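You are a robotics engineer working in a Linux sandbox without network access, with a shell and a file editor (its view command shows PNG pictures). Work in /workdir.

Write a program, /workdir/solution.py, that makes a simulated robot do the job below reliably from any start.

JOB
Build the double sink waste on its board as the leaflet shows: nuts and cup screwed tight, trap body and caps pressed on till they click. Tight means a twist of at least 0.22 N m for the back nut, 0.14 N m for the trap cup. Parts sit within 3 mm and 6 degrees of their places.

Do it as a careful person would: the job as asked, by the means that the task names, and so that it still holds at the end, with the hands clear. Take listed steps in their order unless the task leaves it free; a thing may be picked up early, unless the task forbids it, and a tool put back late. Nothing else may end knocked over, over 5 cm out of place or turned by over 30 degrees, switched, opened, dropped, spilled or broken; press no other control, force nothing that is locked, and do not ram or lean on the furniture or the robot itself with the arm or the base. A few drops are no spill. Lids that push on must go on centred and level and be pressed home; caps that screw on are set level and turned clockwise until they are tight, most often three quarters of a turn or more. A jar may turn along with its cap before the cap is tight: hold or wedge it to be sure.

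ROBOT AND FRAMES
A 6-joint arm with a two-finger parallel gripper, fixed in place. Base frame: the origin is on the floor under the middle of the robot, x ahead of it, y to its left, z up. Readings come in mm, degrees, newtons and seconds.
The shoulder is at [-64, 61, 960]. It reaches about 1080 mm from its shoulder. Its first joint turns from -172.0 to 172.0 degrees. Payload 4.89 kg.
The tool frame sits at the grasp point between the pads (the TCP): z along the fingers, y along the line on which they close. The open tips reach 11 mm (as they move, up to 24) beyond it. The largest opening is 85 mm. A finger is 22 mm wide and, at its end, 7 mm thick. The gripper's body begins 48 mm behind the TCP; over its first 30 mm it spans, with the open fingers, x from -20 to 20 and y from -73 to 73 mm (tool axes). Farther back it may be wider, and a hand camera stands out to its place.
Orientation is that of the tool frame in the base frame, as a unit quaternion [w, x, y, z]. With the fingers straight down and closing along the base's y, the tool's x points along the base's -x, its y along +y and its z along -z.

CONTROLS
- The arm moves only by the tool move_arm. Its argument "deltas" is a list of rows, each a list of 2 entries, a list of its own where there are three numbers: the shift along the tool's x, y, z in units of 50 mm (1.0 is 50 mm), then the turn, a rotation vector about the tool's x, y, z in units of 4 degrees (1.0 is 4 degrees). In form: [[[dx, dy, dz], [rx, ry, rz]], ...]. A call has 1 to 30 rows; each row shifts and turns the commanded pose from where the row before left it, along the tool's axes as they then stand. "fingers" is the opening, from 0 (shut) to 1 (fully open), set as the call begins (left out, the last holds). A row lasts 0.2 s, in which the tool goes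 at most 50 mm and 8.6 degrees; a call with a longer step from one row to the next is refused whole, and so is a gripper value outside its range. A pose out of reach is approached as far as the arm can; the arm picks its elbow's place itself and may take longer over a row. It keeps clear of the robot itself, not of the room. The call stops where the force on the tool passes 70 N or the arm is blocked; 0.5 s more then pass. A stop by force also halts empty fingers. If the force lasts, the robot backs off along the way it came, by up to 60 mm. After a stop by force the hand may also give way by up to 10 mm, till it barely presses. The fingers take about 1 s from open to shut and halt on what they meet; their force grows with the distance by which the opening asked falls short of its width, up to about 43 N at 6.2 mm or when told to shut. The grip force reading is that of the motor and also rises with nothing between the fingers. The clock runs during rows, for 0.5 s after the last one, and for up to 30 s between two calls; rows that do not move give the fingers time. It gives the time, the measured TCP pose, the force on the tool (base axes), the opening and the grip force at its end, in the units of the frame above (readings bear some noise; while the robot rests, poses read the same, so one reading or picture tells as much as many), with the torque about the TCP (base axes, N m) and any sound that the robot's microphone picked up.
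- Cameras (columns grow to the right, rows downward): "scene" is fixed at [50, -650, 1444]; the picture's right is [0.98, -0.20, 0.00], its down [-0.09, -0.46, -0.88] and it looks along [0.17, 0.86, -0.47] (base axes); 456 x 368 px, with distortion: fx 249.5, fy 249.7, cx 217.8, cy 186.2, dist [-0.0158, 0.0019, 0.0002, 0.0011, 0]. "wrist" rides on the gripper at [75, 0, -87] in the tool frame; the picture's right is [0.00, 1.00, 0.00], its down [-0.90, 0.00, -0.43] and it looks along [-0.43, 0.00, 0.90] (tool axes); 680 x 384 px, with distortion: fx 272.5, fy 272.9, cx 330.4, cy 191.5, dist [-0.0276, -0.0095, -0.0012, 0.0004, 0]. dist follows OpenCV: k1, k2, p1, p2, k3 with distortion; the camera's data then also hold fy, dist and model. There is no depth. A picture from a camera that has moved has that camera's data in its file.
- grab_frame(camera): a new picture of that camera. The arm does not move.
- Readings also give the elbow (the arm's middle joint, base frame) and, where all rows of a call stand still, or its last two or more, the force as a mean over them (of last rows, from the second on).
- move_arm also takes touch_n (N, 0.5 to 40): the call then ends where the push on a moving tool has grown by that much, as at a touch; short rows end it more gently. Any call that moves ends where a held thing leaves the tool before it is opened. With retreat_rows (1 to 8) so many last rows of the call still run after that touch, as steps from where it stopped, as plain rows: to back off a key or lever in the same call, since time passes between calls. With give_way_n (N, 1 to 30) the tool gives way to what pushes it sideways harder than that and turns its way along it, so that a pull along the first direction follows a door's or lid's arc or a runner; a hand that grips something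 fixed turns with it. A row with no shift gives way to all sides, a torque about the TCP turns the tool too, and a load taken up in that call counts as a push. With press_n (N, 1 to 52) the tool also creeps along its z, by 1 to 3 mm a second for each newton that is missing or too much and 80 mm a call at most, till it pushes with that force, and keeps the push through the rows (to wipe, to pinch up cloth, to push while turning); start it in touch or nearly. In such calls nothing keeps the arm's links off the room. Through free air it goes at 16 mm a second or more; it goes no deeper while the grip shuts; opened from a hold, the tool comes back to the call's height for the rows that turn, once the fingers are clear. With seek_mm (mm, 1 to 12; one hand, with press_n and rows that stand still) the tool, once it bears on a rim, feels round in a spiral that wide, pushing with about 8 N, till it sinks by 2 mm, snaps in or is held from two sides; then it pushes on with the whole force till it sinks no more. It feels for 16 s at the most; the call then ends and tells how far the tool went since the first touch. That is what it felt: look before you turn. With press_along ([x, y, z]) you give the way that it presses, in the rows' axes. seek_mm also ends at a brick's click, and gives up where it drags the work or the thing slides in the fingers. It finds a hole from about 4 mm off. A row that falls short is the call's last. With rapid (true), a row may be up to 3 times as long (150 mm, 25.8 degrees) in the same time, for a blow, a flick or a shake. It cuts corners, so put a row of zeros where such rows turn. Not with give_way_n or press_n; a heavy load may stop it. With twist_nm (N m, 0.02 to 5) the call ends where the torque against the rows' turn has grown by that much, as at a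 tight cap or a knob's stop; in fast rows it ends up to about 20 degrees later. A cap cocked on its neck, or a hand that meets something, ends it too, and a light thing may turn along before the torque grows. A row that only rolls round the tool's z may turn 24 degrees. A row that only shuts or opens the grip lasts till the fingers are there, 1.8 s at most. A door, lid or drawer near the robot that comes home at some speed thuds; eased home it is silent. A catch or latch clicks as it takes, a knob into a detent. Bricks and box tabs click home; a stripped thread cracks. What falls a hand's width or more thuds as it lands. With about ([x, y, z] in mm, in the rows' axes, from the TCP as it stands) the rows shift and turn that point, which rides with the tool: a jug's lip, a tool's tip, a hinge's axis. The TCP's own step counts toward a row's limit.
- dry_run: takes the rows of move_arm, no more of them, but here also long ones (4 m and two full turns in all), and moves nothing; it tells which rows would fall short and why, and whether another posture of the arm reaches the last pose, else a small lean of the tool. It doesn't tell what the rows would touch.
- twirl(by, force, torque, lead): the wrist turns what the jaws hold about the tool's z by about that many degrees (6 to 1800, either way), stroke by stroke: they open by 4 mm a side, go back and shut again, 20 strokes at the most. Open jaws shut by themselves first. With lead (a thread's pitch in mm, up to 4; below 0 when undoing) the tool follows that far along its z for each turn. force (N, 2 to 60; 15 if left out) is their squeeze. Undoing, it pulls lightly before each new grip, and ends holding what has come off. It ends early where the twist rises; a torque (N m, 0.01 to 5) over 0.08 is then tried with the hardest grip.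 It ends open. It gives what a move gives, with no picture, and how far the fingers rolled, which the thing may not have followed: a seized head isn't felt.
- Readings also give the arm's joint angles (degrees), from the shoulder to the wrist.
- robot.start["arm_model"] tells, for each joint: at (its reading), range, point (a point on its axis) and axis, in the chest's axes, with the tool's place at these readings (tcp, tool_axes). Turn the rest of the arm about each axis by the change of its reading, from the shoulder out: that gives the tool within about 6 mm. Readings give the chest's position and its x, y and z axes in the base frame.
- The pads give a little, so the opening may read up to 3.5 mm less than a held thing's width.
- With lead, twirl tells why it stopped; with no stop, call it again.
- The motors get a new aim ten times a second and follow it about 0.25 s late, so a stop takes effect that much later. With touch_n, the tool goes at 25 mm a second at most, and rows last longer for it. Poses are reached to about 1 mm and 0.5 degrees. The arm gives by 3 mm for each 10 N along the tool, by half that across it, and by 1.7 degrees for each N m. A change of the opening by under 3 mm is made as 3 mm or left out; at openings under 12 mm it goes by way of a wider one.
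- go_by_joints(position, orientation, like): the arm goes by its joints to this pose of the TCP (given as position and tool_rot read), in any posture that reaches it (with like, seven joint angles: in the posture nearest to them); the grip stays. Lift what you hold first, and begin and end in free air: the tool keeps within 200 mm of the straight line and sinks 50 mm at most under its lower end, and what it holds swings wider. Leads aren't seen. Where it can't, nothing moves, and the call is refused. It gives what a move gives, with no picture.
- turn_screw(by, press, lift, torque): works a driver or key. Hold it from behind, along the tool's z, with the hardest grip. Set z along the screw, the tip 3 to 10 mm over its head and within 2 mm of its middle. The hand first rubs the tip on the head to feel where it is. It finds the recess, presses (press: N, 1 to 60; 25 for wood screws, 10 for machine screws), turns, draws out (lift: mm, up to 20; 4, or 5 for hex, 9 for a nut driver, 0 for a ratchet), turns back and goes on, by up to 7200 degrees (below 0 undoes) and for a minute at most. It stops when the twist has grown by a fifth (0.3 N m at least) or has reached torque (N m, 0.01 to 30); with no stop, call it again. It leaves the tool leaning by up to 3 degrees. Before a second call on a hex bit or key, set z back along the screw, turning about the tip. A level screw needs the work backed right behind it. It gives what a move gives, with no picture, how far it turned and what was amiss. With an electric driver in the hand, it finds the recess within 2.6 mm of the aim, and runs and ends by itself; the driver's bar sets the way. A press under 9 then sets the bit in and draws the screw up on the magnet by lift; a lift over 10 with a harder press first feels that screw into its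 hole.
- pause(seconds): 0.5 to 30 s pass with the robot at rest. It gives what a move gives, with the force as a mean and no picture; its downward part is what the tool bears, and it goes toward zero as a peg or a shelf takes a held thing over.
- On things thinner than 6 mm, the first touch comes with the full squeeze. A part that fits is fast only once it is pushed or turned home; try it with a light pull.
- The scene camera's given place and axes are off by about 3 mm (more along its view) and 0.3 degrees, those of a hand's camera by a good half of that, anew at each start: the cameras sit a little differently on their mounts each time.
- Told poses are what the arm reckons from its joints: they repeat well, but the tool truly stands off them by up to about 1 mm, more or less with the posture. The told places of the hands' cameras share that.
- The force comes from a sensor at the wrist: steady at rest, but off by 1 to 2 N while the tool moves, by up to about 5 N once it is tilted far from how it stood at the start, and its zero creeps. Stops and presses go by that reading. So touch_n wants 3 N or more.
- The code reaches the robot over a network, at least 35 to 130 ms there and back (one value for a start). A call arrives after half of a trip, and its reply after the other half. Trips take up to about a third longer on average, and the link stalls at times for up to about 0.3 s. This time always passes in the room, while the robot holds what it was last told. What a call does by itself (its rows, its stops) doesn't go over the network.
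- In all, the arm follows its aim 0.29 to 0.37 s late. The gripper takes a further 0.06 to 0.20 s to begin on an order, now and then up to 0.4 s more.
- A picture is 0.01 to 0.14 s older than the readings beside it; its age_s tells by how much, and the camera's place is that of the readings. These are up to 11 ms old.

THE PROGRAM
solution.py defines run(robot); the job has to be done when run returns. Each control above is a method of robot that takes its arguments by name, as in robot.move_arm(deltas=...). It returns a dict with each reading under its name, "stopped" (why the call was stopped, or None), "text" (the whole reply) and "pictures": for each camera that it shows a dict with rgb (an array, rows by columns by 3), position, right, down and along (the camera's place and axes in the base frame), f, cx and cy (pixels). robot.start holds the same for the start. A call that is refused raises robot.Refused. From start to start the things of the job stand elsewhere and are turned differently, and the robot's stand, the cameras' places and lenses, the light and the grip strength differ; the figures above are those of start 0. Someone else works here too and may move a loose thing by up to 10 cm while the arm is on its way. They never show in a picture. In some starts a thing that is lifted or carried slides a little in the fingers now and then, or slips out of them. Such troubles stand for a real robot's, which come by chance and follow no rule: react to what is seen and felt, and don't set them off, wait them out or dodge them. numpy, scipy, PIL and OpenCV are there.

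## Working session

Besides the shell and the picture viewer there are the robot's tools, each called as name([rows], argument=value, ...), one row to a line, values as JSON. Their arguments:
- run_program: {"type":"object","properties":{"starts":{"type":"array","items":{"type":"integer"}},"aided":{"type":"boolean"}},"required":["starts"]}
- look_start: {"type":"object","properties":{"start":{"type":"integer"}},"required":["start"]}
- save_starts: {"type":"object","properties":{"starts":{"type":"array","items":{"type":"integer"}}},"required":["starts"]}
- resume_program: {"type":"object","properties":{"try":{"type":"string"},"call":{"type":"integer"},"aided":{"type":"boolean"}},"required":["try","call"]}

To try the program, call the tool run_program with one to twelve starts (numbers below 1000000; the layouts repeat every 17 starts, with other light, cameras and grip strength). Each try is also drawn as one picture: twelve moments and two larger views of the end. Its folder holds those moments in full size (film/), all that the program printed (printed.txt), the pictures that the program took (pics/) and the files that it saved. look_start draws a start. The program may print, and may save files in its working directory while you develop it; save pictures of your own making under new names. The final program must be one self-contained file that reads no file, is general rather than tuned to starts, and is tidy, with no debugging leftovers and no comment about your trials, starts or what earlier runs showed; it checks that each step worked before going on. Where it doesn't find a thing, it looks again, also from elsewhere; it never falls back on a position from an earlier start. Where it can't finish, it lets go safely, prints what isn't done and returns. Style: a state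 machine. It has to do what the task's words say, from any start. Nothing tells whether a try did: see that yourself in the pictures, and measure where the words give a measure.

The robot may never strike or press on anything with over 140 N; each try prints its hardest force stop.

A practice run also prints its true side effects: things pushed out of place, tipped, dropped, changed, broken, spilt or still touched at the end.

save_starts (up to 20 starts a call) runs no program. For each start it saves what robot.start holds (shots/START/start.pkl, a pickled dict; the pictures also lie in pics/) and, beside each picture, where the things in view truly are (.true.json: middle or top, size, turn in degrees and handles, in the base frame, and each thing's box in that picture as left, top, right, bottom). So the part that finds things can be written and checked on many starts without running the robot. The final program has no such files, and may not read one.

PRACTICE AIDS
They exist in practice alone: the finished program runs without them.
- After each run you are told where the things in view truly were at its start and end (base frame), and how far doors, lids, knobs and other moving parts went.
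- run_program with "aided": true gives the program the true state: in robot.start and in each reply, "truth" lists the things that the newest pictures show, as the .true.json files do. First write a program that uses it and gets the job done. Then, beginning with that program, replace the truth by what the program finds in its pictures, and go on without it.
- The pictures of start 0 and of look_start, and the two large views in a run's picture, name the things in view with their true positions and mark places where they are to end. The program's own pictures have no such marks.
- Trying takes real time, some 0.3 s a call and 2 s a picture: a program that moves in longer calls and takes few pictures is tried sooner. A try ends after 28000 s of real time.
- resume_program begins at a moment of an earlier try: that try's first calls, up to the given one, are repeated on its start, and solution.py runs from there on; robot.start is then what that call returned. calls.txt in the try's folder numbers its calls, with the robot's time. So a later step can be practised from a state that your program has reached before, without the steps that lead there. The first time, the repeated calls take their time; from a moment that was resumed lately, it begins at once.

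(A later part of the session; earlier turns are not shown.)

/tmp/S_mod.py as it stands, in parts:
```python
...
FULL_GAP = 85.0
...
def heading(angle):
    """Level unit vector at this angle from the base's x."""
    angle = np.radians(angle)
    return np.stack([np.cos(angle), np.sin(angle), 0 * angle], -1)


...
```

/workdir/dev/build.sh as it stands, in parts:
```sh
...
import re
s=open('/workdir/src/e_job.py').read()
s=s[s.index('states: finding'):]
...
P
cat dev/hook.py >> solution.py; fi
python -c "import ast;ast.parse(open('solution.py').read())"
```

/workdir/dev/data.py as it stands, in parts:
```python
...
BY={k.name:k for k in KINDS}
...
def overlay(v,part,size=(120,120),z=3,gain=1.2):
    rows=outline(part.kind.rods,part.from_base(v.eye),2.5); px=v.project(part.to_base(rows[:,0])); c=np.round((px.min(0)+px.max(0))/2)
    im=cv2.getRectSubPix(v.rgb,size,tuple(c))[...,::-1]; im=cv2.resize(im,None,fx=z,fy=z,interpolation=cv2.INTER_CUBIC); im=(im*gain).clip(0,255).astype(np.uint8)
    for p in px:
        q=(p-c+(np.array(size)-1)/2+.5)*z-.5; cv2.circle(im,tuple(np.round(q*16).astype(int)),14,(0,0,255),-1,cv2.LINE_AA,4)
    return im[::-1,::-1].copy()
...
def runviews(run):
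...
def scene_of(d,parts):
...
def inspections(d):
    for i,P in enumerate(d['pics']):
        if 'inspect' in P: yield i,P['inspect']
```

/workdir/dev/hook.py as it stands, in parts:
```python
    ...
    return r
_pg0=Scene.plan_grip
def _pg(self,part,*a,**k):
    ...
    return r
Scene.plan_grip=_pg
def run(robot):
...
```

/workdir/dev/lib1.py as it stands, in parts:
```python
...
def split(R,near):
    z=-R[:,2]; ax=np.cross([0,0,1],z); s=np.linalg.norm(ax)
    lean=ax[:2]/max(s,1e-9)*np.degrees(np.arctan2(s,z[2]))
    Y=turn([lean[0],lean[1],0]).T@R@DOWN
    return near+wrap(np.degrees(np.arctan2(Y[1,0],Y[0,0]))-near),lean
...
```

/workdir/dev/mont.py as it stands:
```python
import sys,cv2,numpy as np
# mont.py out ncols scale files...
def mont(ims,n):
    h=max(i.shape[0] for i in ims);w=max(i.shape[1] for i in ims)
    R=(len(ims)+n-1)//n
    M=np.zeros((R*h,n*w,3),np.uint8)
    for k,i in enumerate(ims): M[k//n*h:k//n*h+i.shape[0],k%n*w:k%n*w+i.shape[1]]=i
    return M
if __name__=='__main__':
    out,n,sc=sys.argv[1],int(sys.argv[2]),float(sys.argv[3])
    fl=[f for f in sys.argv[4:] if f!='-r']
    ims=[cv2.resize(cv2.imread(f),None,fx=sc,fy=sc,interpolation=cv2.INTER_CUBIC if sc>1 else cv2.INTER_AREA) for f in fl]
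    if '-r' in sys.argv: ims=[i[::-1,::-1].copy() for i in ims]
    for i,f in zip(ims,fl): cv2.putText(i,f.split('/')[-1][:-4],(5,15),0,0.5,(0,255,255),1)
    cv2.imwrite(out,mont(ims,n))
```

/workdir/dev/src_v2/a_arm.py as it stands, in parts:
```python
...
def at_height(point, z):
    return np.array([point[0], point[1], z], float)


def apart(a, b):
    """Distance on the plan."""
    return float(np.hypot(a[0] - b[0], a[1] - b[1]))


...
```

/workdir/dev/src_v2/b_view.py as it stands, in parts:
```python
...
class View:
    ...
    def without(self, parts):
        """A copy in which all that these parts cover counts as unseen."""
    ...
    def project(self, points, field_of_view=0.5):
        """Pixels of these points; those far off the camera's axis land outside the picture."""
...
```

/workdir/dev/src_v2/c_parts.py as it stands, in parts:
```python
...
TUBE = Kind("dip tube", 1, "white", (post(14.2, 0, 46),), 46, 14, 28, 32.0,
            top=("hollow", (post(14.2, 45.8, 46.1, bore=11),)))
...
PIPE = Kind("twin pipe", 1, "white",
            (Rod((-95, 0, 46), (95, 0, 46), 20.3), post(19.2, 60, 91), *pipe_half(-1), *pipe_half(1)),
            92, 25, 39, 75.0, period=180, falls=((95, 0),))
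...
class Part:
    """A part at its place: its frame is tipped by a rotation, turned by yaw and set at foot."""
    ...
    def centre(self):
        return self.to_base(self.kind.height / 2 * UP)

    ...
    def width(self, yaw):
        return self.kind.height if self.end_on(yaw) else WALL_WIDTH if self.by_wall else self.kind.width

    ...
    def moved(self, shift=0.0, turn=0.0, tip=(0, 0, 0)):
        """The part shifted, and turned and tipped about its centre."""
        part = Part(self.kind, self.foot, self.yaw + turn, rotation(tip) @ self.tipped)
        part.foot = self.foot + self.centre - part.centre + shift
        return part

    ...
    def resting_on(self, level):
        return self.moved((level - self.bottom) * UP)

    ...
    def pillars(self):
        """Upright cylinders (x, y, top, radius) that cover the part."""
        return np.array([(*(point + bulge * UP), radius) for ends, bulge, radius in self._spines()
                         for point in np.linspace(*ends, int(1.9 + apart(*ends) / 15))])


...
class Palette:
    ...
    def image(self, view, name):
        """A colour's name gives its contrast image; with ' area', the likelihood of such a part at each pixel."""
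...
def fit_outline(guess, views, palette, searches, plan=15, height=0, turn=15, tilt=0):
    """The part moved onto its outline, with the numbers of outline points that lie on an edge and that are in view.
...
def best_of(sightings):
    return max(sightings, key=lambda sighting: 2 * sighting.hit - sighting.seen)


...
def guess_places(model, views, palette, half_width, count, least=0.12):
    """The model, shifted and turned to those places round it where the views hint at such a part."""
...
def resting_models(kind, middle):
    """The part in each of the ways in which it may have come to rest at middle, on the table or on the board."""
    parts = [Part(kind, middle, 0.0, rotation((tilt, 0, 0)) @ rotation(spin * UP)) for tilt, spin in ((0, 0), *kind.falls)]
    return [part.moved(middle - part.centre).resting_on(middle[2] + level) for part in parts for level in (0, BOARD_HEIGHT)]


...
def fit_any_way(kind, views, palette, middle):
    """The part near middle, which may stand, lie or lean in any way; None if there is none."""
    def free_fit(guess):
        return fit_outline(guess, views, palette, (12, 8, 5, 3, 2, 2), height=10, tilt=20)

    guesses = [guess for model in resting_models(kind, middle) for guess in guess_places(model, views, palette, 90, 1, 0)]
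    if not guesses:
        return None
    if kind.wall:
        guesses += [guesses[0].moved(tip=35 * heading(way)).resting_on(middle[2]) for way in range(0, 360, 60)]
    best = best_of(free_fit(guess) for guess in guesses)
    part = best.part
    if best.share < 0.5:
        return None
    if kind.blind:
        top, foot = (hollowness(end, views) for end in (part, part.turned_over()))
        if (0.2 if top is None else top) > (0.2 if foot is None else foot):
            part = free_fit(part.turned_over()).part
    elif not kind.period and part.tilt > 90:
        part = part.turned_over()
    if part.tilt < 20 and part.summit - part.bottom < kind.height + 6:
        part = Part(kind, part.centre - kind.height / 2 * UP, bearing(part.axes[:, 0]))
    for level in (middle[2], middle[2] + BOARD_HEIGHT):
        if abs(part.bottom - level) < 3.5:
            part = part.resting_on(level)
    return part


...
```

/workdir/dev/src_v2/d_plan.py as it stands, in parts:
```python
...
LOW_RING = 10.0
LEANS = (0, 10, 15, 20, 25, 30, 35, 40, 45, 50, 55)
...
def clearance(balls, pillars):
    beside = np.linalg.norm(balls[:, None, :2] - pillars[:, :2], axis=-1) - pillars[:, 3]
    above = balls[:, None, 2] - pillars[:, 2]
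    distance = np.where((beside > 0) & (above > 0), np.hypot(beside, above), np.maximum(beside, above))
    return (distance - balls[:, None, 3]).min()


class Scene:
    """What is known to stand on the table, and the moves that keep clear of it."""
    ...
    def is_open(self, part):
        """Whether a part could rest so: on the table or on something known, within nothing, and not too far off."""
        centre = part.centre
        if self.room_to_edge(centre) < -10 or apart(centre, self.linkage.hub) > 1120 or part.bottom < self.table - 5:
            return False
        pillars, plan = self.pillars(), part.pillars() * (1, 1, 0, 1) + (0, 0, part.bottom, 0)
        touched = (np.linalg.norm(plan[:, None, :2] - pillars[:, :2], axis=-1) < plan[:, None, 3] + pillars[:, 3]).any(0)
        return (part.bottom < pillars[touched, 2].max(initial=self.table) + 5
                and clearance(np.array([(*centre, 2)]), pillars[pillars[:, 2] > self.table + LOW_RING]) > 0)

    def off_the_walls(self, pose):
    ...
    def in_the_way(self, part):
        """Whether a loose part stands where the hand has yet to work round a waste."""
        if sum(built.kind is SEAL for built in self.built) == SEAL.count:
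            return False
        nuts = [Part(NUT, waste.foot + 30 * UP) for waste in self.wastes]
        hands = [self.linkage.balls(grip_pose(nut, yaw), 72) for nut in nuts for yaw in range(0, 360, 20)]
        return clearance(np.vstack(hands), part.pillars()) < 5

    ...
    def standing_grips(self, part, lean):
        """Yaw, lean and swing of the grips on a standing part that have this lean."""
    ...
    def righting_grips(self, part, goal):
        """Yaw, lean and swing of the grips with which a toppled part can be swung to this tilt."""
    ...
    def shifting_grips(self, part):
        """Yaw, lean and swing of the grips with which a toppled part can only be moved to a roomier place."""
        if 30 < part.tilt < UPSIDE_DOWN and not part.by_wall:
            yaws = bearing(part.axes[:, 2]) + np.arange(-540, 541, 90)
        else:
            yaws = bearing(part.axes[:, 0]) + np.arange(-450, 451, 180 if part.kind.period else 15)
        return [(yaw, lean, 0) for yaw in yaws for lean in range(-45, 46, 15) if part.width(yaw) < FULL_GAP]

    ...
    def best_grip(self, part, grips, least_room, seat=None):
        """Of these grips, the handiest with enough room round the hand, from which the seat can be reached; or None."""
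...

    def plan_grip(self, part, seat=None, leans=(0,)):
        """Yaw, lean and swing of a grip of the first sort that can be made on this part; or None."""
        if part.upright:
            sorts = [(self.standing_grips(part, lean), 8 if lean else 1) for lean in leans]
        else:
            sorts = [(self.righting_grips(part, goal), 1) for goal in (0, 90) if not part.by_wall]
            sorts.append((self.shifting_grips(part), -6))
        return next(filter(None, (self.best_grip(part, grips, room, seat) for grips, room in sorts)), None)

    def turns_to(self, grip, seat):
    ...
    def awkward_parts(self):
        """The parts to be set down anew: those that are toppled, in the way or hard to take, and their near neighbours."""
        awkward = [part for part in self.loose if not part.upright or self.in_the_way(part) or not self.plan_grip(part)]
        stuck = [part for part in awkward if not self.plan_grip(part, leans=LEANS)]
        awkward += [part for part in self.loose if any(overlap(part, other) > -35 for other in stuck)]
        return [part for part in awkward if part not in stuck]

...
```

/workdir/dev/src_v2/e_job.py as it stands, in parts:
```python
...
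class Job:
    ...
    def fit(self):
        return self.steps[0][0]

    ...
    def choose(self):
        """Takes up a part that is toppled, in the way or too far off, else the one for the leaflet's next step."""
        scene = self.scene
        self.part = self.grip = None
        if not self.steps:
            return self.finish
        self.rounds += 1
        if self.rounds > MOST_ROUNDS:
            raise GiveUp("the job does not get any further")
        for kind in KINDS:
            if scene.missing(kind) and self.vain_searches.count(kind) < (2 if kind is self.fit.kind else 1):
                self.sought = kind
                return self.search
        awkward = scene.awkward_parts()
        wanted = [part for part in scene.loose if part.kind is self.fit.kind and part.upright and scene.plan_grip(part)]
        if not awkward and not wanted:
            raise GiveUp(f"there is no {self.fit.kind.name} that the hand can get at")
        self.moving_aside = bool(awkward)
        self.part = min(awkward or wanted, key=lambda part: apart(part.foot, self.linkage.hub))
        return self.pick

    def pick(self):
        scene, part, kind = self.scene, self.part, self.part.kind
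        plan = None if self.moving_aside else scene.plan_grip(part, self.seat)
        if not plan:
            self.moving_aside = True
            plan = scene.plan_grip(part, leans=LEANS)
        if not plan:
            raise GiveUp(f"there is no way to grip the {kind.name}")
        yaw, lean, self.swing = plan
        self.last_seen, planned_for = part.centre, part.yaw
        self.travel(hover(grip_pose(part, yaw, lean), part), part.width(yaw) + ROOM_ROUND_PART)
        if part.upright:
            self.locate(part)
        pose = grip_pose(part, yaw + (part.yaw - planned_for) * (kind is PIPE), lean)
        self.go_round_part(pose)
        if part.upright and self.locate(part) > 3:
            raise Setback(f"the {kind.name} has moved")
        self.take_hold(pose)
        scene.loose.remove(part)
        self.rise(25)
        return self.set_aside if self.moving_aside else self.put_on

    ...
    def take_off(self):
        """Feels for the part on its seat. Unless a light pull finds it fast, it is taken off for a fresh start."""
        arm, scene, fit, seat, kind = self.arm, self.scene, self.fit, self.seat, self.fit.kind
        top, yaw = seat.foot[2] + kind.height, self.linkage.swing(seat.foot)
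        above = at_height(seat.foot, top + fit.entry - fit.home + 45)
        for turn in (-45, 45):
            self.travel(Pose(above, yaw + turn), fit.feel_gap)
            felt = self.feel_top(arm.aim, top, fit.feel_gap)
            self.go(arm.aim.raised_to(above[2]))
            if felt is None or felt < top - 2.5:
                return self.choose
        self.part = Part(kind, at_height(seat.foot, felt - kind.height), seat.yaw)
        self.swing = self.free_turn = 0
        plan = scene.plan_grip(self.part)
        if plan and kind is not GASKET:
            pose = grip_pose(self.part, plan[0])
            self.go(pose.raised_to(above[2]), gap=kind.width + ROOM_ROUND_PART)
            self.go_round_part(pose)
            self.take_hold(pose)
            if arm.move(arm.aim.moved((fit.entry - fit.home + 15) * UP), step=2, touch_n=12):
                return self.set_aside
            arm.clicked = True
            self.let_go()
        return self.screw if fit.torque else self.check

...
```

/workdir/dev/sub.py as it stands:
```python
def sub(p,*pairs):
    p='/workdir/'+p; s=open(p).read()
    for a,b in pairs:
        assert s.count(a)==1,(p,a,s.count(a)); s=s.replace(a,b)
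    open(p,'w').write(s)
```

```bash
cd /workdir; export OMP_NUM_THREADS=1 OPENBLAS_NUM_THREADS=1
f=runs/041_start62/trace.txt; n=$(grep -n "does not go on" $f | head -1 | cut -d: -f1); sed -n "$((n-22)),${n}p" $f | cut -c1-230
cat > /tmp/t27.py <<'E'
import sys,time; sys.path.insert(0,'/workdir/dev')
from data import *
d=runviews('041_start62'); k=0
for idx,(n,mid,parts,t) in inspections(d):
  if n!='dip tube' or apart(mid,t['centre'])>40: continue
  sc=scene_of(d,parts); V=[P['view'].without([p for p in sc.parts() if p.kind.name==n or p.kind.height>10]) for P in d['pics'][idx-5:idx+1]]
  print(idx,mid,[(p.kind.name,p.foot.round()) for p in sc.loose])
  for m in resting_models(TUBE,mid):
    for g in guess_places(m,V,d['pal'],90,1,0):
      s=fit_outline(g,V,d['pal'],(12,8,5,3,2,2),height=10,tilt=20); print('  ',g.centre,'->',s.part.centre,'%.0f'%s.part.tilt,s.hit,s.seen)
  p=Part(TUBE,at_height(t['centre'],sc.table))
  cv2.imwrite('/tmp/e.png',np.vstack([np.hstack([overlay(v,p,(110,110),2) for v in V]),np.hstack([cv2.resize(cv2.cvtColor(cv2.getRectSubPix((d['pal'].image(v,'white')*400*(0.5+0.5*v.clear)).clip(0,255).astype(np.uint8),(110,110),tuple(v.project(p.centre[None])[0])),cv2.COLOR_GRAY2BGR),None,fx=2,fy=2)[::-1,::-1] for v in V])]))
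  k+=1
  if k==1: break
E
python /tmp/t27.py
```

```text
 635 PIC 156 [630.0, -45.0, 766.0] z[720.0, 812.0] tilt 0 yaw -84.0
   fit twin pipe [630.2 -44.4 719.5] yaw 95.9 share 0.84
   -> locate 0.26 [630.2 -44.4 719.5]
 636 1349.7 n1  [630.5, -44.2, 846.3] y6.1 l0.2 F [ 0.3  0.5 -0.1] Mz 0.0 g 53.2   
 637 1351.8 n7  [630.1, -44.2, 817.5] y5.6 l0.2 F [ 0.6  0.4 -0.4] Mz 0.0 g 53.2 {'touch_n': np.float64(6.0)}  
   lower slack [-0.25, -0.12, 0.15] err [-0.09, 0.15, 0.01] False
 638 PIC 157 [630.0, -45.0, 766.0] z[720.0, 812.0] tilt 0 yaw -84.0
   fit twin pipe [629.8 -44.  719.5] yaw 95.8 share 0.75
   -> locate 0.51 [629.8 -44.  719.5]
 639 1353.6 n2  [630.1, -44.3, 817.7] y5.6 l0.3 F [ 0.5  0.5 -0. ] Mz -0.01 g 38.7 {'gap': 0}  
 640 1354.6 n2  [630.0, -44.1, 842.3] y5.6 l0.2 F [ 0.5  0.7 -2.2] Mz -0.03 g 38.7   
== put_on twin pipe 
 641 1356.0 n3  [629.9, -44.1, 912.7] y5.6 l0.2 F [ 0.2  0.7 -2. ] Mz -0.07 g 38.7   
 642 1359.0 n11 [760.8, 250.6, 911.7] y-0.3 l0.1 F [ 0.2  0.5 -1.4] Mz -0.02 g 38.7   
 643 1360.1 n2  [760.9, 250.4, 902.5] y-0.3 l0.1 F [ 0.5  0.6 -2.2] Mz -0.02 g 38.7   
 644 PIC 158 [761.0, 251.0, 847.0] z[801.0, 893.0] tilt 0 yaw -85.0
   INHAND twin pipe tool xyz [-0.1  0.6  3.3] tilt 0 yaw 5.2
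 645 1361.8 n13 [760.0, 250.0, 896.4] y0.1 l0.2 F [0.6 0.5 1.1] Mz -0.03 g 38.7 {'touch_n': 5} row 5: TOUCH 
   lower slack [-0.57, -0.07, 0.2] err [-0.33, -0.33, 27.7] True
 646 1379.1 n3  [763.0, 255.0, 896.2] y0.1 l0.2 F [0.2 0.3 6.2] Mz -0.01 g 38.7 {'press_n': 8, 'seek_mm': 5}  {'the tool went since the first touch': [2.7, 4.9, -0.2]}
 647 1388.8 n3  [766.2, 255.8, 890.4] y-0.9 l3.9 F [0.  1.  5.8] Mz 0.03 g 38.7 {'press_n': 8, 'seek_mm': 5} row 3: it sank and bears again, or is held from two sides {'the tool went since the first touch': [3.3, 1.0, -5.8]}
 648 1390.1 n3  [766.1, 255.2, 925.4] y-0.9 l3.7 F [ 0.5  0.1 -1.7] Mz -0.03 g 38.7   
!! Setback the twin pipe does not go on
600 [ 723.62 -162.65  719.51] [('trap cup', array([891.,  52., 720.]))]
   [ 723.62 -162.65  742.51] -> [ 722.53 -161.73  743.65] 3 131 264
   [ 711.12 -167.65  760.51] -> [ 722.46 -161.74  743.68] 3 129 264
   [ 711.12 -165.15  733.71] -> [ 706.28 -162.61  725.76] 77 48 264
   [ 713.62 -162.65  751.71] -> [ 707.91 -161.36  759.04] 85 57 264
```

View /tmp/e.png

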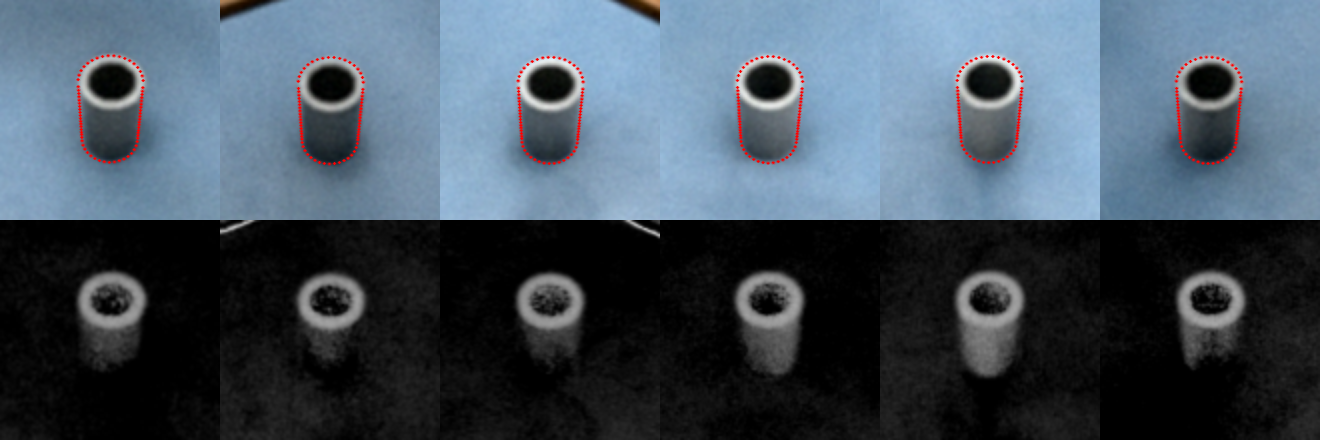

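```bash
cd /workdir; cat > /tmp/ed5.py <<'E'
import sys; sys.path.insert(0,'/workdir/dev')
from sub import sub
sub('src/c_parts.py',
('''    if kind.wall:
        guesses += [guesses[0].moved(tip=35 * heading(way)).resting_on(middle[2]) for way in range(0, 360, 60)]
    best = best_of(free_fit(guess) for guess in guesses)
''','''    best = best_of(fit_outline(guess, views, palette, (12, 8, 5, 3, 2, 2), height=10) for guess in guesses[:2])
    if best.share < 0.85:
        if kind.wall:
            guesses += [guesses[0].moved(tip=35 * heading(way)).resting_on(middle[2]) for way in range(0, 360, 60)]
        best = best_of(free_fit(guess) for guess in guesses)
'''))
sub('src/d_plan.py',
('''        return (part.bottom < pillars[touched, 2].max(initial=self.table) + 5
                and clearance(np.array([(*centre, 2)]), pillars[pillars[:, 2] > self.table + LOW_RING]) > 0)
''','''        probes, tall = centre + part.kind.wall * heading(np.arange(0, 360, 60)), pillars[:, 2] > self.table + LOW_RING
        return (part.bottom < pillars[touched, 2].max(initial=self.table) + 5
                and any(clearance(np.array([(*probe, 2)]), pillars[tall]) > 0 for probe in probes))
'''),
('''        """Yaw, lean and swing of the grips with which a toppled part can only be moved to a roomier place."""''',
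'''        """Yaw, lean and swing of the grips with which a part can only be moved, as it is, to a roomier place."""'''),
('''180 if part.kind.period else 15)
        return [(yaw, lean, 0) for yaw in yaws for lean in range(-45, 46, 15) if part.width(yaw) < FULL_GAP]''',
'''180 if part.kind is PIPE else 15)
        return [(yaw, lean, 0) for yaw in yaws for lean in (0, -15, 15, -30, 30, -45, 45, 55) if part.width(yaw) < FULL_GAP]'''),
('''    def plan_grip(self, part, seat=None, leans=(0,)):
        """Yaw, lean and swing of a grip of the first sort that can be made on this part; or None."""
        if part.upright:
            sorts = [(self.standing_grips(part, lean), 8 if lean else 1) for lean in leans]
        else:
            sorts = [(self.righting_grips(part, goal), 1) for goal in (0, 90) if not part.by_wall]
            sorts.append((self.shifting_grips(part), -6))
        return next(filter(None, (self.best_grip(part, grips, room, seat) for grips, room in sorts)), None)
''','''    def plain_grip(self, part, seat=None):
        """Yaw, lean and swing of a grip from straight above on a standing part, fit for putting it on; or None."""
        return self.best_grip(part, self.standing_grips(part, 0), 1, seat) if part.upright else None

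    def any_grip(self, part):
        """Yaw, lean and swing of a grip of the first sort that can be made on this part; or None."""
        if part.upright:
            sorts = [(self.standing_grips(part, lean), 8 if lean else 1) for lean in LEANS]
        else:
            sorts = [(self.righting_grips(part, goal), 1) for goal in (0, 90) if not part.by_wall]
        sorts.append((self.shifting_grips(part), -6))
        return next(filter(None, (self.best_grip(part, grips, room) for grips, room in sorts)), None)
'''),
('''if not part.upright or self.in_the_way(part) or not self.plan_grip(part)]
        stuck = [part for part in awkward if not self.plan_grip(part, leans=LEANS)]''','''if self.in_the_way(part) or not self.plain_grip(part)]
        stuck = [part for part in awkward if not self.any_grip(part)]'''))
sub('src/e_job.py',
('part.kind is self.fit.kind and part.upright and scene.plan_grip(part)]','part.kind is self.fit.kind and scene.plain_grip(part)]'),
('else scene.plan_grip(part, self.seat)','else scene.plain_grip(part, self.seat)'),
('plan = scene.plan_grip(part, leans=LEANS)','plan = scene.any_grip(part)'),
('plan = scene.plan_grip(self.part)','plan = scene.plain_grip(self.part)'))
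sub('dev/hook.py',('_pg0=Scene.plan_grip','_pg0=Scene.any_grip'),('Scene.plan_grip=_pg','Scene.any_grip=_pg'))
E
python /tmp/ed5.py; dev/build.sh; export OMP_NUM_THREADS=1 OPENBLAS_NUM_THREADS=1
sed -i 's/S.plan_grip(p,leans=LEANS)/S.any_grip(p)/; s/S.plan_grip(/S.plain_grip(/g' /tmp/pl.py; sed -i 's/sc.plan_grip(p,leans=LEANS)/sc.any_grip(p)/' /tmp/t25.py
cat > /tmp/t28.py <<'E'
import sys,time; sys.path.insert(0,'/workdir/dev')
from data import *
import S_mod
B=[]; b0=S_mod.best_of
def bo(s):
    r=b0(list(s)); B.append(r.share); return r
S_mod.best_of=bo
for run in sys.argv[1:]:
  d=runviews(run); seen=[]
  for i,(n,mid,parts,t) in inspections(d):
    real=bool(t) and apart(mid,t['centre'])<45 and 700<t['centre'][2]<790 and not (n=='back nut' and t['centre'][2]==757)
    if not t and not run.startswith('x'): continue
    if any(a==n and apart(b,mid)<15 for a,b in seen) or (not real and sum(a==n for a,b in seen)>4): continue
    seen.append((n,mid))
    sc=scene_of(d,parts); V=[P['view'].without([p for p in sc.parts() if p.kind.name==n or p.kind.height>10]) for P in d['pics'][i-5:i+1]]
    B.clear(); p=fit_any_way(BY[n],V,d['pal'],mid)
    print(n.split()[-1],'REAL' if real else 'false',t['tilt'] if real else -1,-1 if p is None else round(p.tilt),-1 if p is None else round(apart(p.centre,t['centre'])),int(bool(p and sc.is_open(p))),*['%.2f'%b for b in B],run,i,flush=True)
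E
(timeout 560 python /tmp/t28.py 041_start62 040_start53 040_start55 038_start56 > /tmp/a.txt 2>&1 &  sleep 2; timeout 560 python /tmp/t28.py 041_start57 040_start61 041_start66 040_start77 041_start54 038_start51 > /tmp/b.txt 2>&1; wait)
cat > /tmp/sum.py <<'E'
from collections import defaultdict
R=defaultdict(list)
for l in open('/tmp/a.txt').readlines()+open('/tmp/b.txt').readlines():
    w=l.split()
    if len(w)<8: print(l.strip()); continue
    k,real,tt,pt,err,op=w[:6]; sh=w[6:-2]; tt=int(tt); pt=int(pt)
    if real=='REAL':
        e=abs(pt-tt) if k in('cap','cup','body','pipe') else min(abs(pt-tt),abs(180-pt-tt))
        if pt<0 or e>8 or op=='0' or int(err)>(17 if k=='body' else 4): print('BAD',l.strip())
        R[k,'up' if tt in(0,180) else 'tilted'].append('/'.join(x[1:] if x[0]=='0' else '1' for x in sh))
    else: R[k,'false'].append('/'.join(x[1:] for x in sh)+('!' if op=='1' else ''))
for k in sorted(R): print(k,*R[k])
E
python /tmp/sum.py
```

```text
BAD ring REAL 43 -1 -1 0 0.12 0.17 040_start53 299
BAD cap REAL 180 165 1 1 1.00 041_start57 178
BAD cap REAL 0 0 0 0 0.96 040_start77 228
('body', 'false') .09/.16 .08/.14
('body', 'tilted') .20/.94 .17/.94 .21/.96 .19/.97 .21/.86 .21/.96 .29/.89 .34/.89 .15/.95 .17/.95 .17/.91 .17/.97
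('body', 'up') .95 .97 .66/.95 .98 .99 .98 .94 .55/.90 .97
('cap', 'false') .26/.25 .27/.30 .12/.05 .36/.37 .00/.26 .31/.26 .17/.15 .09/.16 .08/.10 .06/.06 .17/.16 .16/.21 .24/.32 .16/.09
('cap', 'tilted') .52/.82 .52/.83 .49/.80
('cap', 'up') 1 1 1 1 1 1 1 1 .99 .96 1
('cup', 'false') .20/.14
('cup', 'tilted') .33/.98 .35/.99 .35/.77 .35/.94
('cup', 'up') .94 .99 .99 1 .98 .98 1
('gasket', 'false') .86!
('gasket', 'tilted') .50/.95 .58/.93 .57/.91
('gasket', 'up') 1 1 1 1 1 1 1 .99 .97 .96 .99 1 .99 1 1
('nut', 'false') .05/.12 .68/.70
('nut', 'tilted') .38/.89 .78/.90 .16/.72
('nut', 'up') .94 .92 .95 .97 .94 .97 .97 .97 .95 .94 .89 .97 .88 .97 .96
('pipe', 'tilted') .38/.75 .34/.80 .09/.76 .32/.78 .35/.82 .16/.78 .35/.81 .35/.82
('pipe', 'up') .86 .78/.78 .89 .79/.79 .84/.84 .91 .82/.83
('ring', 'tilted') .25/.66 .12/.17 .40/.92
('ring', 'up') .95 .93 .96 .63/.64 .69/.70 .91 .97 .86 .84/.85 .87 .84/.85 .88 .91 .88 .86 .94 .96 .95
('tube', 'false') .00/.00 .06/.13 .00/.26 .08/.33 .04/.10
('tube', 'tilted') .16/.73 .11/.88 .05/.89
('tube', 'up') 1 .94 1
```

```bash
cd /workdir && wc -l src/*.py solution.py && cat dev/build.sh && cat src/a_arm.py
```

```text
   246 src/a_arm.py
   201 src/b_view.py
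   428 src/c_parts.py
   338 src/d_plan.py
   458 src/e_job.py
  1761 solution.py
  3432 total
#!/bin/bash
cd /workdir; cat src/*.py > solution.py
if [ "$1" != final ]; then
python - <<'P' >> solution.py
import re
s=open('/workdir/src/e_job.py').read()
s=s[s.index('states: finding'):]
print('\nSTATES=',[n for n in re.findall(r'    def (\w+)\(self\)',s) if n not in ('let_go','rub_down')])
P
cat dev/hook.py >> solution.py; fi
python -c "import ast;ast.parse(open('solution.py').read())"
"""Builds the double sink waste on its board, in the order of the leaflet.

Lengths are in mm, angles in degrees, forces in N and torques in N m.
"""
import copy
from dataclasses import dataclass, field

import cv2
import numpy as np
from scipy import ndimage
from scipy.spatial.transform import Rotation

UP = np.array([0.0, 0.0, 1.0])
FULL_GAP = 85.0
STILL_ROW = [[0, 0, 0], [0, 0, 0]]


class Setback(Exception):
    """A step went wrong in a way that another attempt may mend."""


class Slipped(Setback):
    """The held part has left the fingers."""


class GiveUp(Exception):
    """The job cannot go on."""


# ---------------------------------------------------------------- geometry

def rotation(vector):
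    return Rotation.from_rotvec(np.asarray(vector, float), degrees=True).as_matrix()


def heading(angle):
    """Level unit vector at this angle from the base's x."""
    angle = np.radians(angle)
    return np.stack([np.cos(angle), np.sin(angle), 0 * angle], -1)


def bearing(vector):
    return np.degrees(np.arctan2(vector[1], vector[0]))


def wrap(angle):
    return (angle + 180) % 360 - 180


def unit(vector):
    return vector / np.maximum(np.linalg.norm(vector, axis=-1, keepdims=True), 1e-9)


def at_height(point, z):
    return np.array([point[0], point[1], z], float)


def apart(a, b):
    """Distance on the plan."""
    return float(np.hypot(a[0] - b[0], a[1] - b[1]))


def tip_reach(gap):
    """How far the fingertips stand beyond the TCP at this opening."""
    return np.sqrt(57.15 ** 2 - (gap / 2 - 5) ** 2) - 32.3


def lean_toward(direction, angle):
    """The lean that swings the fingers from straight down toward a direction."""
    return angle * heading(direction - 90)


@dataclass
class Pose:
    """A tool pose: straight down, turned by yaw (not wrapped), then leant by a rotation vector."""
    at: np.ndarray
    yaw: float
    lean: np.ndarray = field(default_factory=lambda: np.zeros(3))

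    @property
    def axes(self):
        return rotation(self.lean) @ rotation(self.yaw * UP) @ np.diag([-1.0, 1.0, -1.0])

    def moved(self, shift=0.0, turn=0.0):
        return Pose(self.at + shift, self.yaw + turn, self.lean)

    def placed(self, at):
        return Pose(np.array(at, float), self.yaw, self.lean)

    def raised_to(self, z):
        return self.placed(at_height(self.at, z))

    def toward(self, other, share):
        return Pose(self.at + share * (other.at - self.at), self.yaw + share * (other.yaw - self.yaw),
                    self.lean + share * (other.lean - self.lean))


# ---------------------------------------------------------------- the arm

class Linkage:
    """The arm's dimensions: what it can reach, and where its links then are."""
    ROLL_LIMIT = 170.0

    def __init__(self, start):
        model = start["arm_model"]
        point, axis = np.array(model["point"]), np.array(model["axis"])
        self.hub = np.array(start["chest position"]) + point[0]
        self.upper_arm = np.linalg.norm(np.cross(point[3] - point[1], axis[1]))
        self.forearm = np.linalg.norm(np.cross(point[4] - point[3], axis[1]))
        self.side_step = (point[5] - point[0]) @ axis[1]
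        self.wrist = abs((point[6] - point[5]) @ axis[5])
        self.hand = (np.array(model["tcp"]) - point[5]) @ axis[6]

    def azimuth(self, point):
        return bearing(point - self.hub)

    def swing(self, point):
        """Angle of the first joint that puts the wrist over this point."""
        return self.azimuth(point) - np.degrees(np.arcsin(min(1.0, self.side_step / apart(point, self.hub))))

    def _wrist(self, pose):
        axes = pose.axes
        centre = pose.at - self.hand * axes[:, 2]
        side = heading(self.swing(centre) + 90)
        ahead = unit(np.cross(axes[:, 2], side))
        roll = np.degrees(np.arctan2(ahead @ axes[:, 1], -ahead @ axes[:, 0]))
        nominal = self.swing(centre) - pose.yaw
        knuckle = centre - self.wrist * ahead
        return centre, knuckle, knuckle - self.side_step * side, nominal + wrap(roll - nominal)

    def spare_reach(self, pose):
        return self.upper_arm + self.forearm - np.linalg.norm(self._wrist(pose)[2] - self.hub)

    def can_reach(self, pose, margin=6.0):
        return self.spare_reach(pose) >= margin and abs(self._wrist(pose)[3]) <= self.ROLL_LIMIT

    def within_reach(self, pose, margin=6.0):
        """The pose, drawn in toward the robot as far as is needed."""
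        while self.spare_reach(pose) < margin and apart(pose.at, self.hub) > 350:
            pose = pose.moved(-2 * heading(self.azimuth(pose.at)))
        return pose

    def balls(self, pose, gap):
        """Balls (x, y, z, radius) that cover the hand, its camera, the wrist and the forearm."""
        half, tip = gap / 2, tip_reach(gap)
        hand = [(0, 0, -63, 20), (0, 0, -115, 42), (0, 0, -170, 45), (75, 0, -100, 20)]
        for side in (-1, 1):
            hand += [(x, side * (half + 4), tip - back, 4.5) for x in (-7, 0, 7) for back in (4, 14)]
            hand += [(0, side * (half + 8), tip - 24, 10), (0, side * (half + 17), tip - 48, 14),
                     (0, side * 27, -63, 20), (0, side * 53, -63, 20), (75, side * 40, -100, 20)]
        hand = np.array(hand, float)
        hand[:, :3] = pose.at + hand[:, :3] @ pose.axes.T
        centre, knuckle, end, _ = self._wrist(pose)
        links = [(*centre, 58), (*knuckle, 58)]
        links += [(*(knuckle + share * (end - knuckle)), 66) for share in (0.5, 1.0)]
        links += [(*(end + share * (self.hub - end)), 58) for share in (0.07, 0.14, 0.21)]
        return np.vstack([hand, links])


class Arm:
    """Absolute moves made of the robot's relative rows, which act on the commanded pose."""

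    def __init__(self, robot):
        self.robot = robot
        self.linkage = Linkage(robot.start)
        self.holding = self.clicked = False
        self._read(robot.start)
        self.aim = self.pose

    def _read(self, reply):
        w, x, y, z = reply["tool_rot"]
        self.axes = Rotation.from_quat([x, y, z, w]).as_matrix()
        swing = np.cross(self.axes[:, 2], UP)
        lean = unit(swing) * np.degrees(np.arctan2(np.linalg.norm(swing), -self.axes[2, 2]))
        nominal = reply["joint angles"][0] - reply["joint angles"][-1]
        yaw = nominal + wrap(bearing(-rotation(-lean) @ self.axes[:, 0]) - nominal)
        self.pose = Pose(np.array(reply["position"], float), yaw, lean)
        self.force = np.array(reply.get("mean force", reply["force"]), float)
        self.twist = reply["moment"][2]
        self.gap = reply["finger_gap"]
        self.stopped = reply["stopped"] or ""
        self.fell_short = any(key.startswith("out of reach") for key in reply)
        self._listen(reply)

    def _listen(self, reply):
        self.clicked = self.clicked or any(word in str(reply.get("heard", "")) for word in ("snap", "click"))

    def _send(self, rows, gap=None, **options):
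        if gap is not None:
            options["fingers"] = float(np.clip(gap / FULL_GAP, 0, 1))
        self._read(self.robot.move_arm(deltas=rows, **options))
        if self.holding and ("left the tool" in self.stopped or self.gap < 2):
            self.holding = False
            self.aim = self.pose
            raise Slipped("the part slipped out of the fingers")

    def move(self, *goals, step=45.0, turn=8.0, **options):
        """Goes through the goals in straight lines. Tells whether it came to the end unstopped."""
        path = [self.aim]
        for goal in goals:
            start = path[-1]
            angle = abs(goal.yaw - start.yaw) + np.linalg.norm(goal.lean - start.lean)
            count = int(max(1, np.ceil(np.linalg.norm(goal.at - start.at) / step), np.ceil(angle / turn)))
            path += [start.toward(goal, (k + 1) / count) for k in range(count)]
        for first in range(0, len(path) - 1, 30):
            leg = path[first:first + 31]
            rows = [[(a.axes.T @ (b.at - a.at) / 50).tolist(),
                     (Rotation.from_matrix(a.axes.T @ b.axes).as_rotvec(degrees=True) / 4).tolist()]
                    for a, b in zip(leg, leg[1:])]
            self._send(rows, **options)
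            if "left the tool" in self.stopped:
                self.aim = self.pose
                return self.move(goals[-1], step=step, turn=turn, **options)
            if self.stopped or self.fell_short:
                self._aim_after_stop(leg[0], leg[-1])
                return False
            self.aim = leg[-1]
        self._trim_aim("press_n" in options)
        return True

    def _aim_after_stop(self, start, end):
        line = end.at - start.at
        if "row's line" in self.stopped and line @ line > 0.01:
            self.aim = start.toward(end, np.clip((self.pose.at - start.at) @ line / (line @ line), 0, 1))
        else:
            self.aim = self.pose

    def _trim_aim(self, pressed):
        """Keeps the reckoned aim from drifting away from the robot's own."""
        if pressed:
            self.aim = self.aim.raised_to(self.pose.at[2] - 0.5 * self.force[2])
        elif np.linalg.norm(self.force) < 2 + np.linalg.norm(self.pose.lean) / 15:
            far = np.linalg.norm(self.pose.at - self.aim.at) > 1.6
            self.aim = self.aim.toward(self.pose, 0.2)
            if far:
                self.aim = self.aim.placed(self.pose.at)

    def set_gap(self, gap):
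        self.holding = self.holding and gap == 0
        self._send([STILL_ROW] * 2, gap=gap)

    def picture(self):
        reply = self.robot.grab_frame(camera="wrist")
        self._listen(reply)
        return reply["pictures"]["wrist"]
```

```bash
cd /workdir && cat src/b_view.py
```

```text
# ---------------------------------------------------------------- pictures

class View:
    """One picture with its camera. mount holds the wrist camera's error: a shift and a turn in tool axes."""

    def __init__(self, picture, pose=None, gap=FULL_GAP, mount=np.zeros(6)):
        self.rgb = picture["rgb"].astype(np.float32)
        self.focal = np.array([picture["f"], picture["fy"]])
        self.middle = np.array([picture["cx"], picture["cy"]])
        self.distortion = picture["dist"]
        self.told_eye = np.array(picture["position"], float)
        self.told_axes = np.array([picture["right"], picture["down"], picture["along"]], float).T
        self.tool_axes = np.eye(3) if pose is None else pose.axes
        self.pose = pose
        self.images = {}
        self.remount(mount)
        self.clear = np.ones(self.rgb.shape[:2], np.float32)
        if pose is not None:
            self._mask_fingers(gap)

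    def remount(self, mount):
        self.eye = self.told_eye + self.tool_axes @ mount[:3]
        self.axes = rotation(self.tool_axes @ mount[3:]) @ self.told_axes

    def _mask_fingers(self, gap):
        half, tip = gap / 2, tip_reach(gap)
        outlines = ([(11, half - 0.5, tip), (11, half + 8, tip), (11, half - 0.5, tip - 40), (11, half + 8, tip - 40)],
                    [(10, half, tip - 6), (10, half + 12, tip - 6), (13, half, tip - 50), (13, half + 18, tip - 50)],
                    [(13, half, tip - 40), (13, half + 32, tip - 40), (14, half - 3, -75), (14, 75, -70)])
        for outline in outlines:
            for side in (-1, 1):
                corners = np.array([(way * x, side * y, z) for x, y, z in outline for way in (-1, 1)])
                self._mask(self.project(self.pose.at + corners @ self.tool_axes.T, 0.1))
        self.clear[-20:] = 0
        self.clear = cv2.erode(self.clear, np.ones((3, 3)))

    def _mask(self, pixels):
        cv2.fillConvexPoly(self.clear, cv2.convexHull(pixels.round().astype(np.int32)), 0)

    def without(self, parts):
        """A copy in which all that these parts cover counts as unseen."""
        view = copy.copy(self)
        view.clear = self.clear.copy()
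        for part in parts:
            for rod in part.kind.rods:
                view._mask(self.project(part.to_base(rod.outline(part.from_base(self.eye), 6)[:, 0])))
        return view

    def project(self, points, field_of_view=0.5):
        """Pixels of these points; those far off the camera's axis land outside the picture."""
        local = (points - self.eye) @ self.axes
        depth = np.maximum(local[..., 2], field_of_view * np.linalg.norm(local, axis=-1))
        x, y = local[..., 0] / depth, local[..., 1] / depth
        k1, k2, p1, p2, k3 = self.distortion
        r2 = np.minimum(x * x + y * y, 2.5)
        gain = 1 + r2 * (k1 + r2 * (k2 + r2 * k3))
        bent = np.stack([x * gain + 2 * p1 * x * y + p2 * (r2 + 2 * x * x),
                         y * gain + p1 * (r2 + 2 * y * y) + 2 * p2 * x * y], -1)
        return bent * self.focal + self.middle

    def sees(self, pixels):
        return sample(self.clear, pixels) > 0.99


def sample(image, pixels):
    """The image's values at an array of pixels; zero outside."""
    maps = pixels.astype(np.float32).reshape(-1, pixels.shape[-2], 2)
    return cv2.remap(image, maps, None, cv2.INTER_LINEAR).reshape(pixels.shape[:-1] + image.shape[2:])


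def plan_grid(middle, half_width, cell, z):
    """A level square of points round middle."""
    steps = np.arange(-half_width, half_width + cell / 2, cell)
    x, y = np.meshgrid(middle[0] + steps, middle[1] + steps, indexing="ij")
    return np.stack([x, y, np.full_like(x, z)], -1)


def ring_kernel(inner, outer, cell):
    radius = np.linalg.norm(plan_grid((0, 0), cell * np.ceil(outer / cell), cell, 0), axis=-1)
    kernel = ((radius >= inner) & (radius <= outer)).astype(np.float32)
    return kernel / kernel.sum()


def peaks(score, spacing, count):
    """Indices of the highest local maxima, best first."""
    found = np.argwhere((score == ndimage.maximum_filter(score, spacing)) & (score > 0))
    return [tuple(index) for index in found[np.argsort(-score[tuple(found.T)])[:count]]]


def find_edges(image, view, pixels, normals, search):
    """Along each outward normal: how far off the image falls most steeply, and by how much."""
    offsets = np.arange(-search - 2.5, search + 2.6, 0.5)
    probes = pixels[:, None] + offsets[:, None] * normals[:, None]
    fall = -ndimage.gaussian_filter1d(sample(image, probes), 1.6, axis=1, order=1, mode="nearest")
    seen = ndimage.minimum_filter1d(view.sees(probes), 9, axis=1)
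    summit = (fall >= np.roll(fall, 1, 1)) & (fall > np.roll(fall, -1, 1)) & seen & (abs(offsets) <= search)
    merit = np.where(summit, fall * (1 - 0.5 * (offsets / search) ** 2), 0)
    best, rows = np.clip(merit.argmax(1), 1, len(offsets) - 2), np.arange(len(pixels))
    before, here, after = fall[rows, best - 1], fall[rows, best], fall[rows, best + 1]
    between = np.clip(0.5 * (before - after) / np.minimum(before - 2 * here + after, -1e-9), -1, 1)
    return offsets[best] + 0.5 * between, np.where(merit[rows, best] > 0, 6 * here, 0), seen[:, len(offsets) // 2]


def fit_edges(contours, guess, spread, searches):
    """Moves the parameters till the model's contours lie on the pictures' edges.

    contours(parameters) lists (view, image, least contrast, trace); trace(parameters) gives the pixels of
    contour points and their outward normals. spread is how far each parameter may stray from the guess.
    Returns the parameters, and how many contour points lie on an edge and how many are in view.
    """
    basis = np.diag(spread)[np.greater(spread, 0)]
    values, strayed = np.array(guess, float), np.zeros(len(basis))
    for search in searches:
        slopes, misses, hit, in_view = [], [], 0, 0
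        for view, image, contrast, trace in contours(values):
            pixels, normals = trace(values)
            miss, strength, seen = find_edges(image, view, pixels, normals, search)
            good = seen & (strength > contrast)
            slope = [((trace(values + 0.01 * nudge)[0] - pixels) * normals).sum(1) / 0.01 for nudge in basis]
            slopes.append(np.array(slope).T[good])
            misses.append(miss[good])
            hit, in_view = hit + (good & (abs(miss) < 1.3)).sum(), in_view + seen.sum()
        if not slopes:
            break
        slope, miss, change = np.vstack(slopes), np.concatenate(misses), np.zeros(len(basis))
        for scale in (search, search / 2, search / 4, search / 4):
            weight = 1 / (1 + ((miss - slope @ change) / max(scale, 0.6)) ** 2) ** 2
            change = np.linalg.solve((slope.T * weight) @ slope + np.eye(len(basis)), (slope.T * weight) @ miss - strayed)
        values, strayed = values + change @ basis, strayed + change
    return values, hit, in_view


def trace_points(view, points, along, outward):
    """Pixels and outward normals of contour points, given their tangents and outward directions."""
    pixels = view.project(points)
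    tangent = unit(view.project(points + 0.1 * along) - pixels)
    normals = tangent[:, ::-1] * (1, -1)
    return pixels, normals * np.sign(((view.project(points + 0.1 * outward) - pixels) * normals).sum(1))[:, None]


# ---------------------------------------------------------------- the board

USUAL_TABLE_HEIGHT = 720.0
WASTE_SPACING, WASTE_HEIGHT, SHOULDER_HEIGHT = 220.0, 75.0, 47.0
BORE_RADIUS = 16.0


def table_direction(pictures, hub):
    """Azimuth of the blue work table in the first pictures, or None."""
    grid = plan_grid(hub, 1000, 10, USUAL_TABLE_HEIGHT)
    blue = np.zeros(grid.shape[:2], bool)
    for picture in pictures.values():
        view = View(picture)
        colour = sample(view.rgb, view.project(grid)) + 5
        blue |= (colour[..., 2] > 1.2 * colour[..., 0]) & (colour[..., 2] > 40)
    radius = np.linalg.norm((grid - hub)[..., :2], axis=-1)
    blue = ndimage.binary_opening(blue & (radius > 400) & (radius < 1000), np.ones((5, 5)))
    return bearing(unit((grid - hub)[blue][:, :2]).sum(0)) if blue.sum() > 200 else None


def spot_wastes(view):
    """Tops of the two wastes: black bores of the right size and spacing with wood between. None if not seen."""
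    cell = 2.0
    grid = plan_grid(view.pose.at, 520, cell, USUAL_TABLE_HEIGHT + WASTE_HEIGHT)
    pixels = view.project(grid)
    shade = np.log(sample(view.rgb.mean(2), pixels) + 15)
    seen = cv2.erode(view.sees(pixels).astype(np.uint8), np.ones((19, 19)))
    score = cv2.filter2D(shade, -1, ring_kernel(17, 25, cell)) - cv2.filter2D(shade, -1, ring_kernel(0, 13, cell))
    spots = peaks(score * seen, 21, 8)
    best, best_score = None, 0.6
    for k, first in enumerate(spots):
        for second in spots[:k]:
            scale = WASTE_SPACING / apart(grid[first], grid[second])
            tops = view.eye + scale * (np.array([grid[first], grid[second]]) - view.eye)
            between = tops[0] + np.linspace(0.35, 0.65, 15)[:, None] * (tops[1] - tops[0]) - 57 * UP
            red, _, blue = sample(view.rgb, view.project(between)).T
            merit = min(score[first], score[second]) - abs(np.log(scale))
            if 0.8 < scale < 1.25 and (red > 1.5 * blue).mean() > 0.3 and merit > best_score:
                best, best_score = tops, merit
    return best


def calibrate(views, tops):
    """Fits the wastes' tops and the camera's mounting error to the bores' rims in all these views."""
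    angles = np.arange(0, 360, 9.0)

    def contours(_):
        def rim(view, k):
            def trace(values):
                view.remount(values[6:12])
                centre = at_height(values[2 * k:2 * k + 2], values[4])
                return trace_points(view, centre + values[5] * heading(angles), heading(angles + 90), heading(angles))
            return trace
        return [(view, -view.rgb.mean(2), 20, rim(view, k)) for view in views for k in (0, 1)]

    guess = [*tops[0][:2], *tops[1][:2], tops[0][2], BORE_RADIUS] + [0.0] * 6
    spread = [20, 20, 20, 20, 20, 0.5, 2, 2, 0, 0.2, 0.2, 0.2]
    values, hit, seen = fit_edges(contours, guess, spread, (14, 10, 6, 3, 2, 2))
    return np.array([at_height(values[:2], values[4]), at_height(values[2:4], values[4])]), values[6:], hit / max(seen, 1)
```

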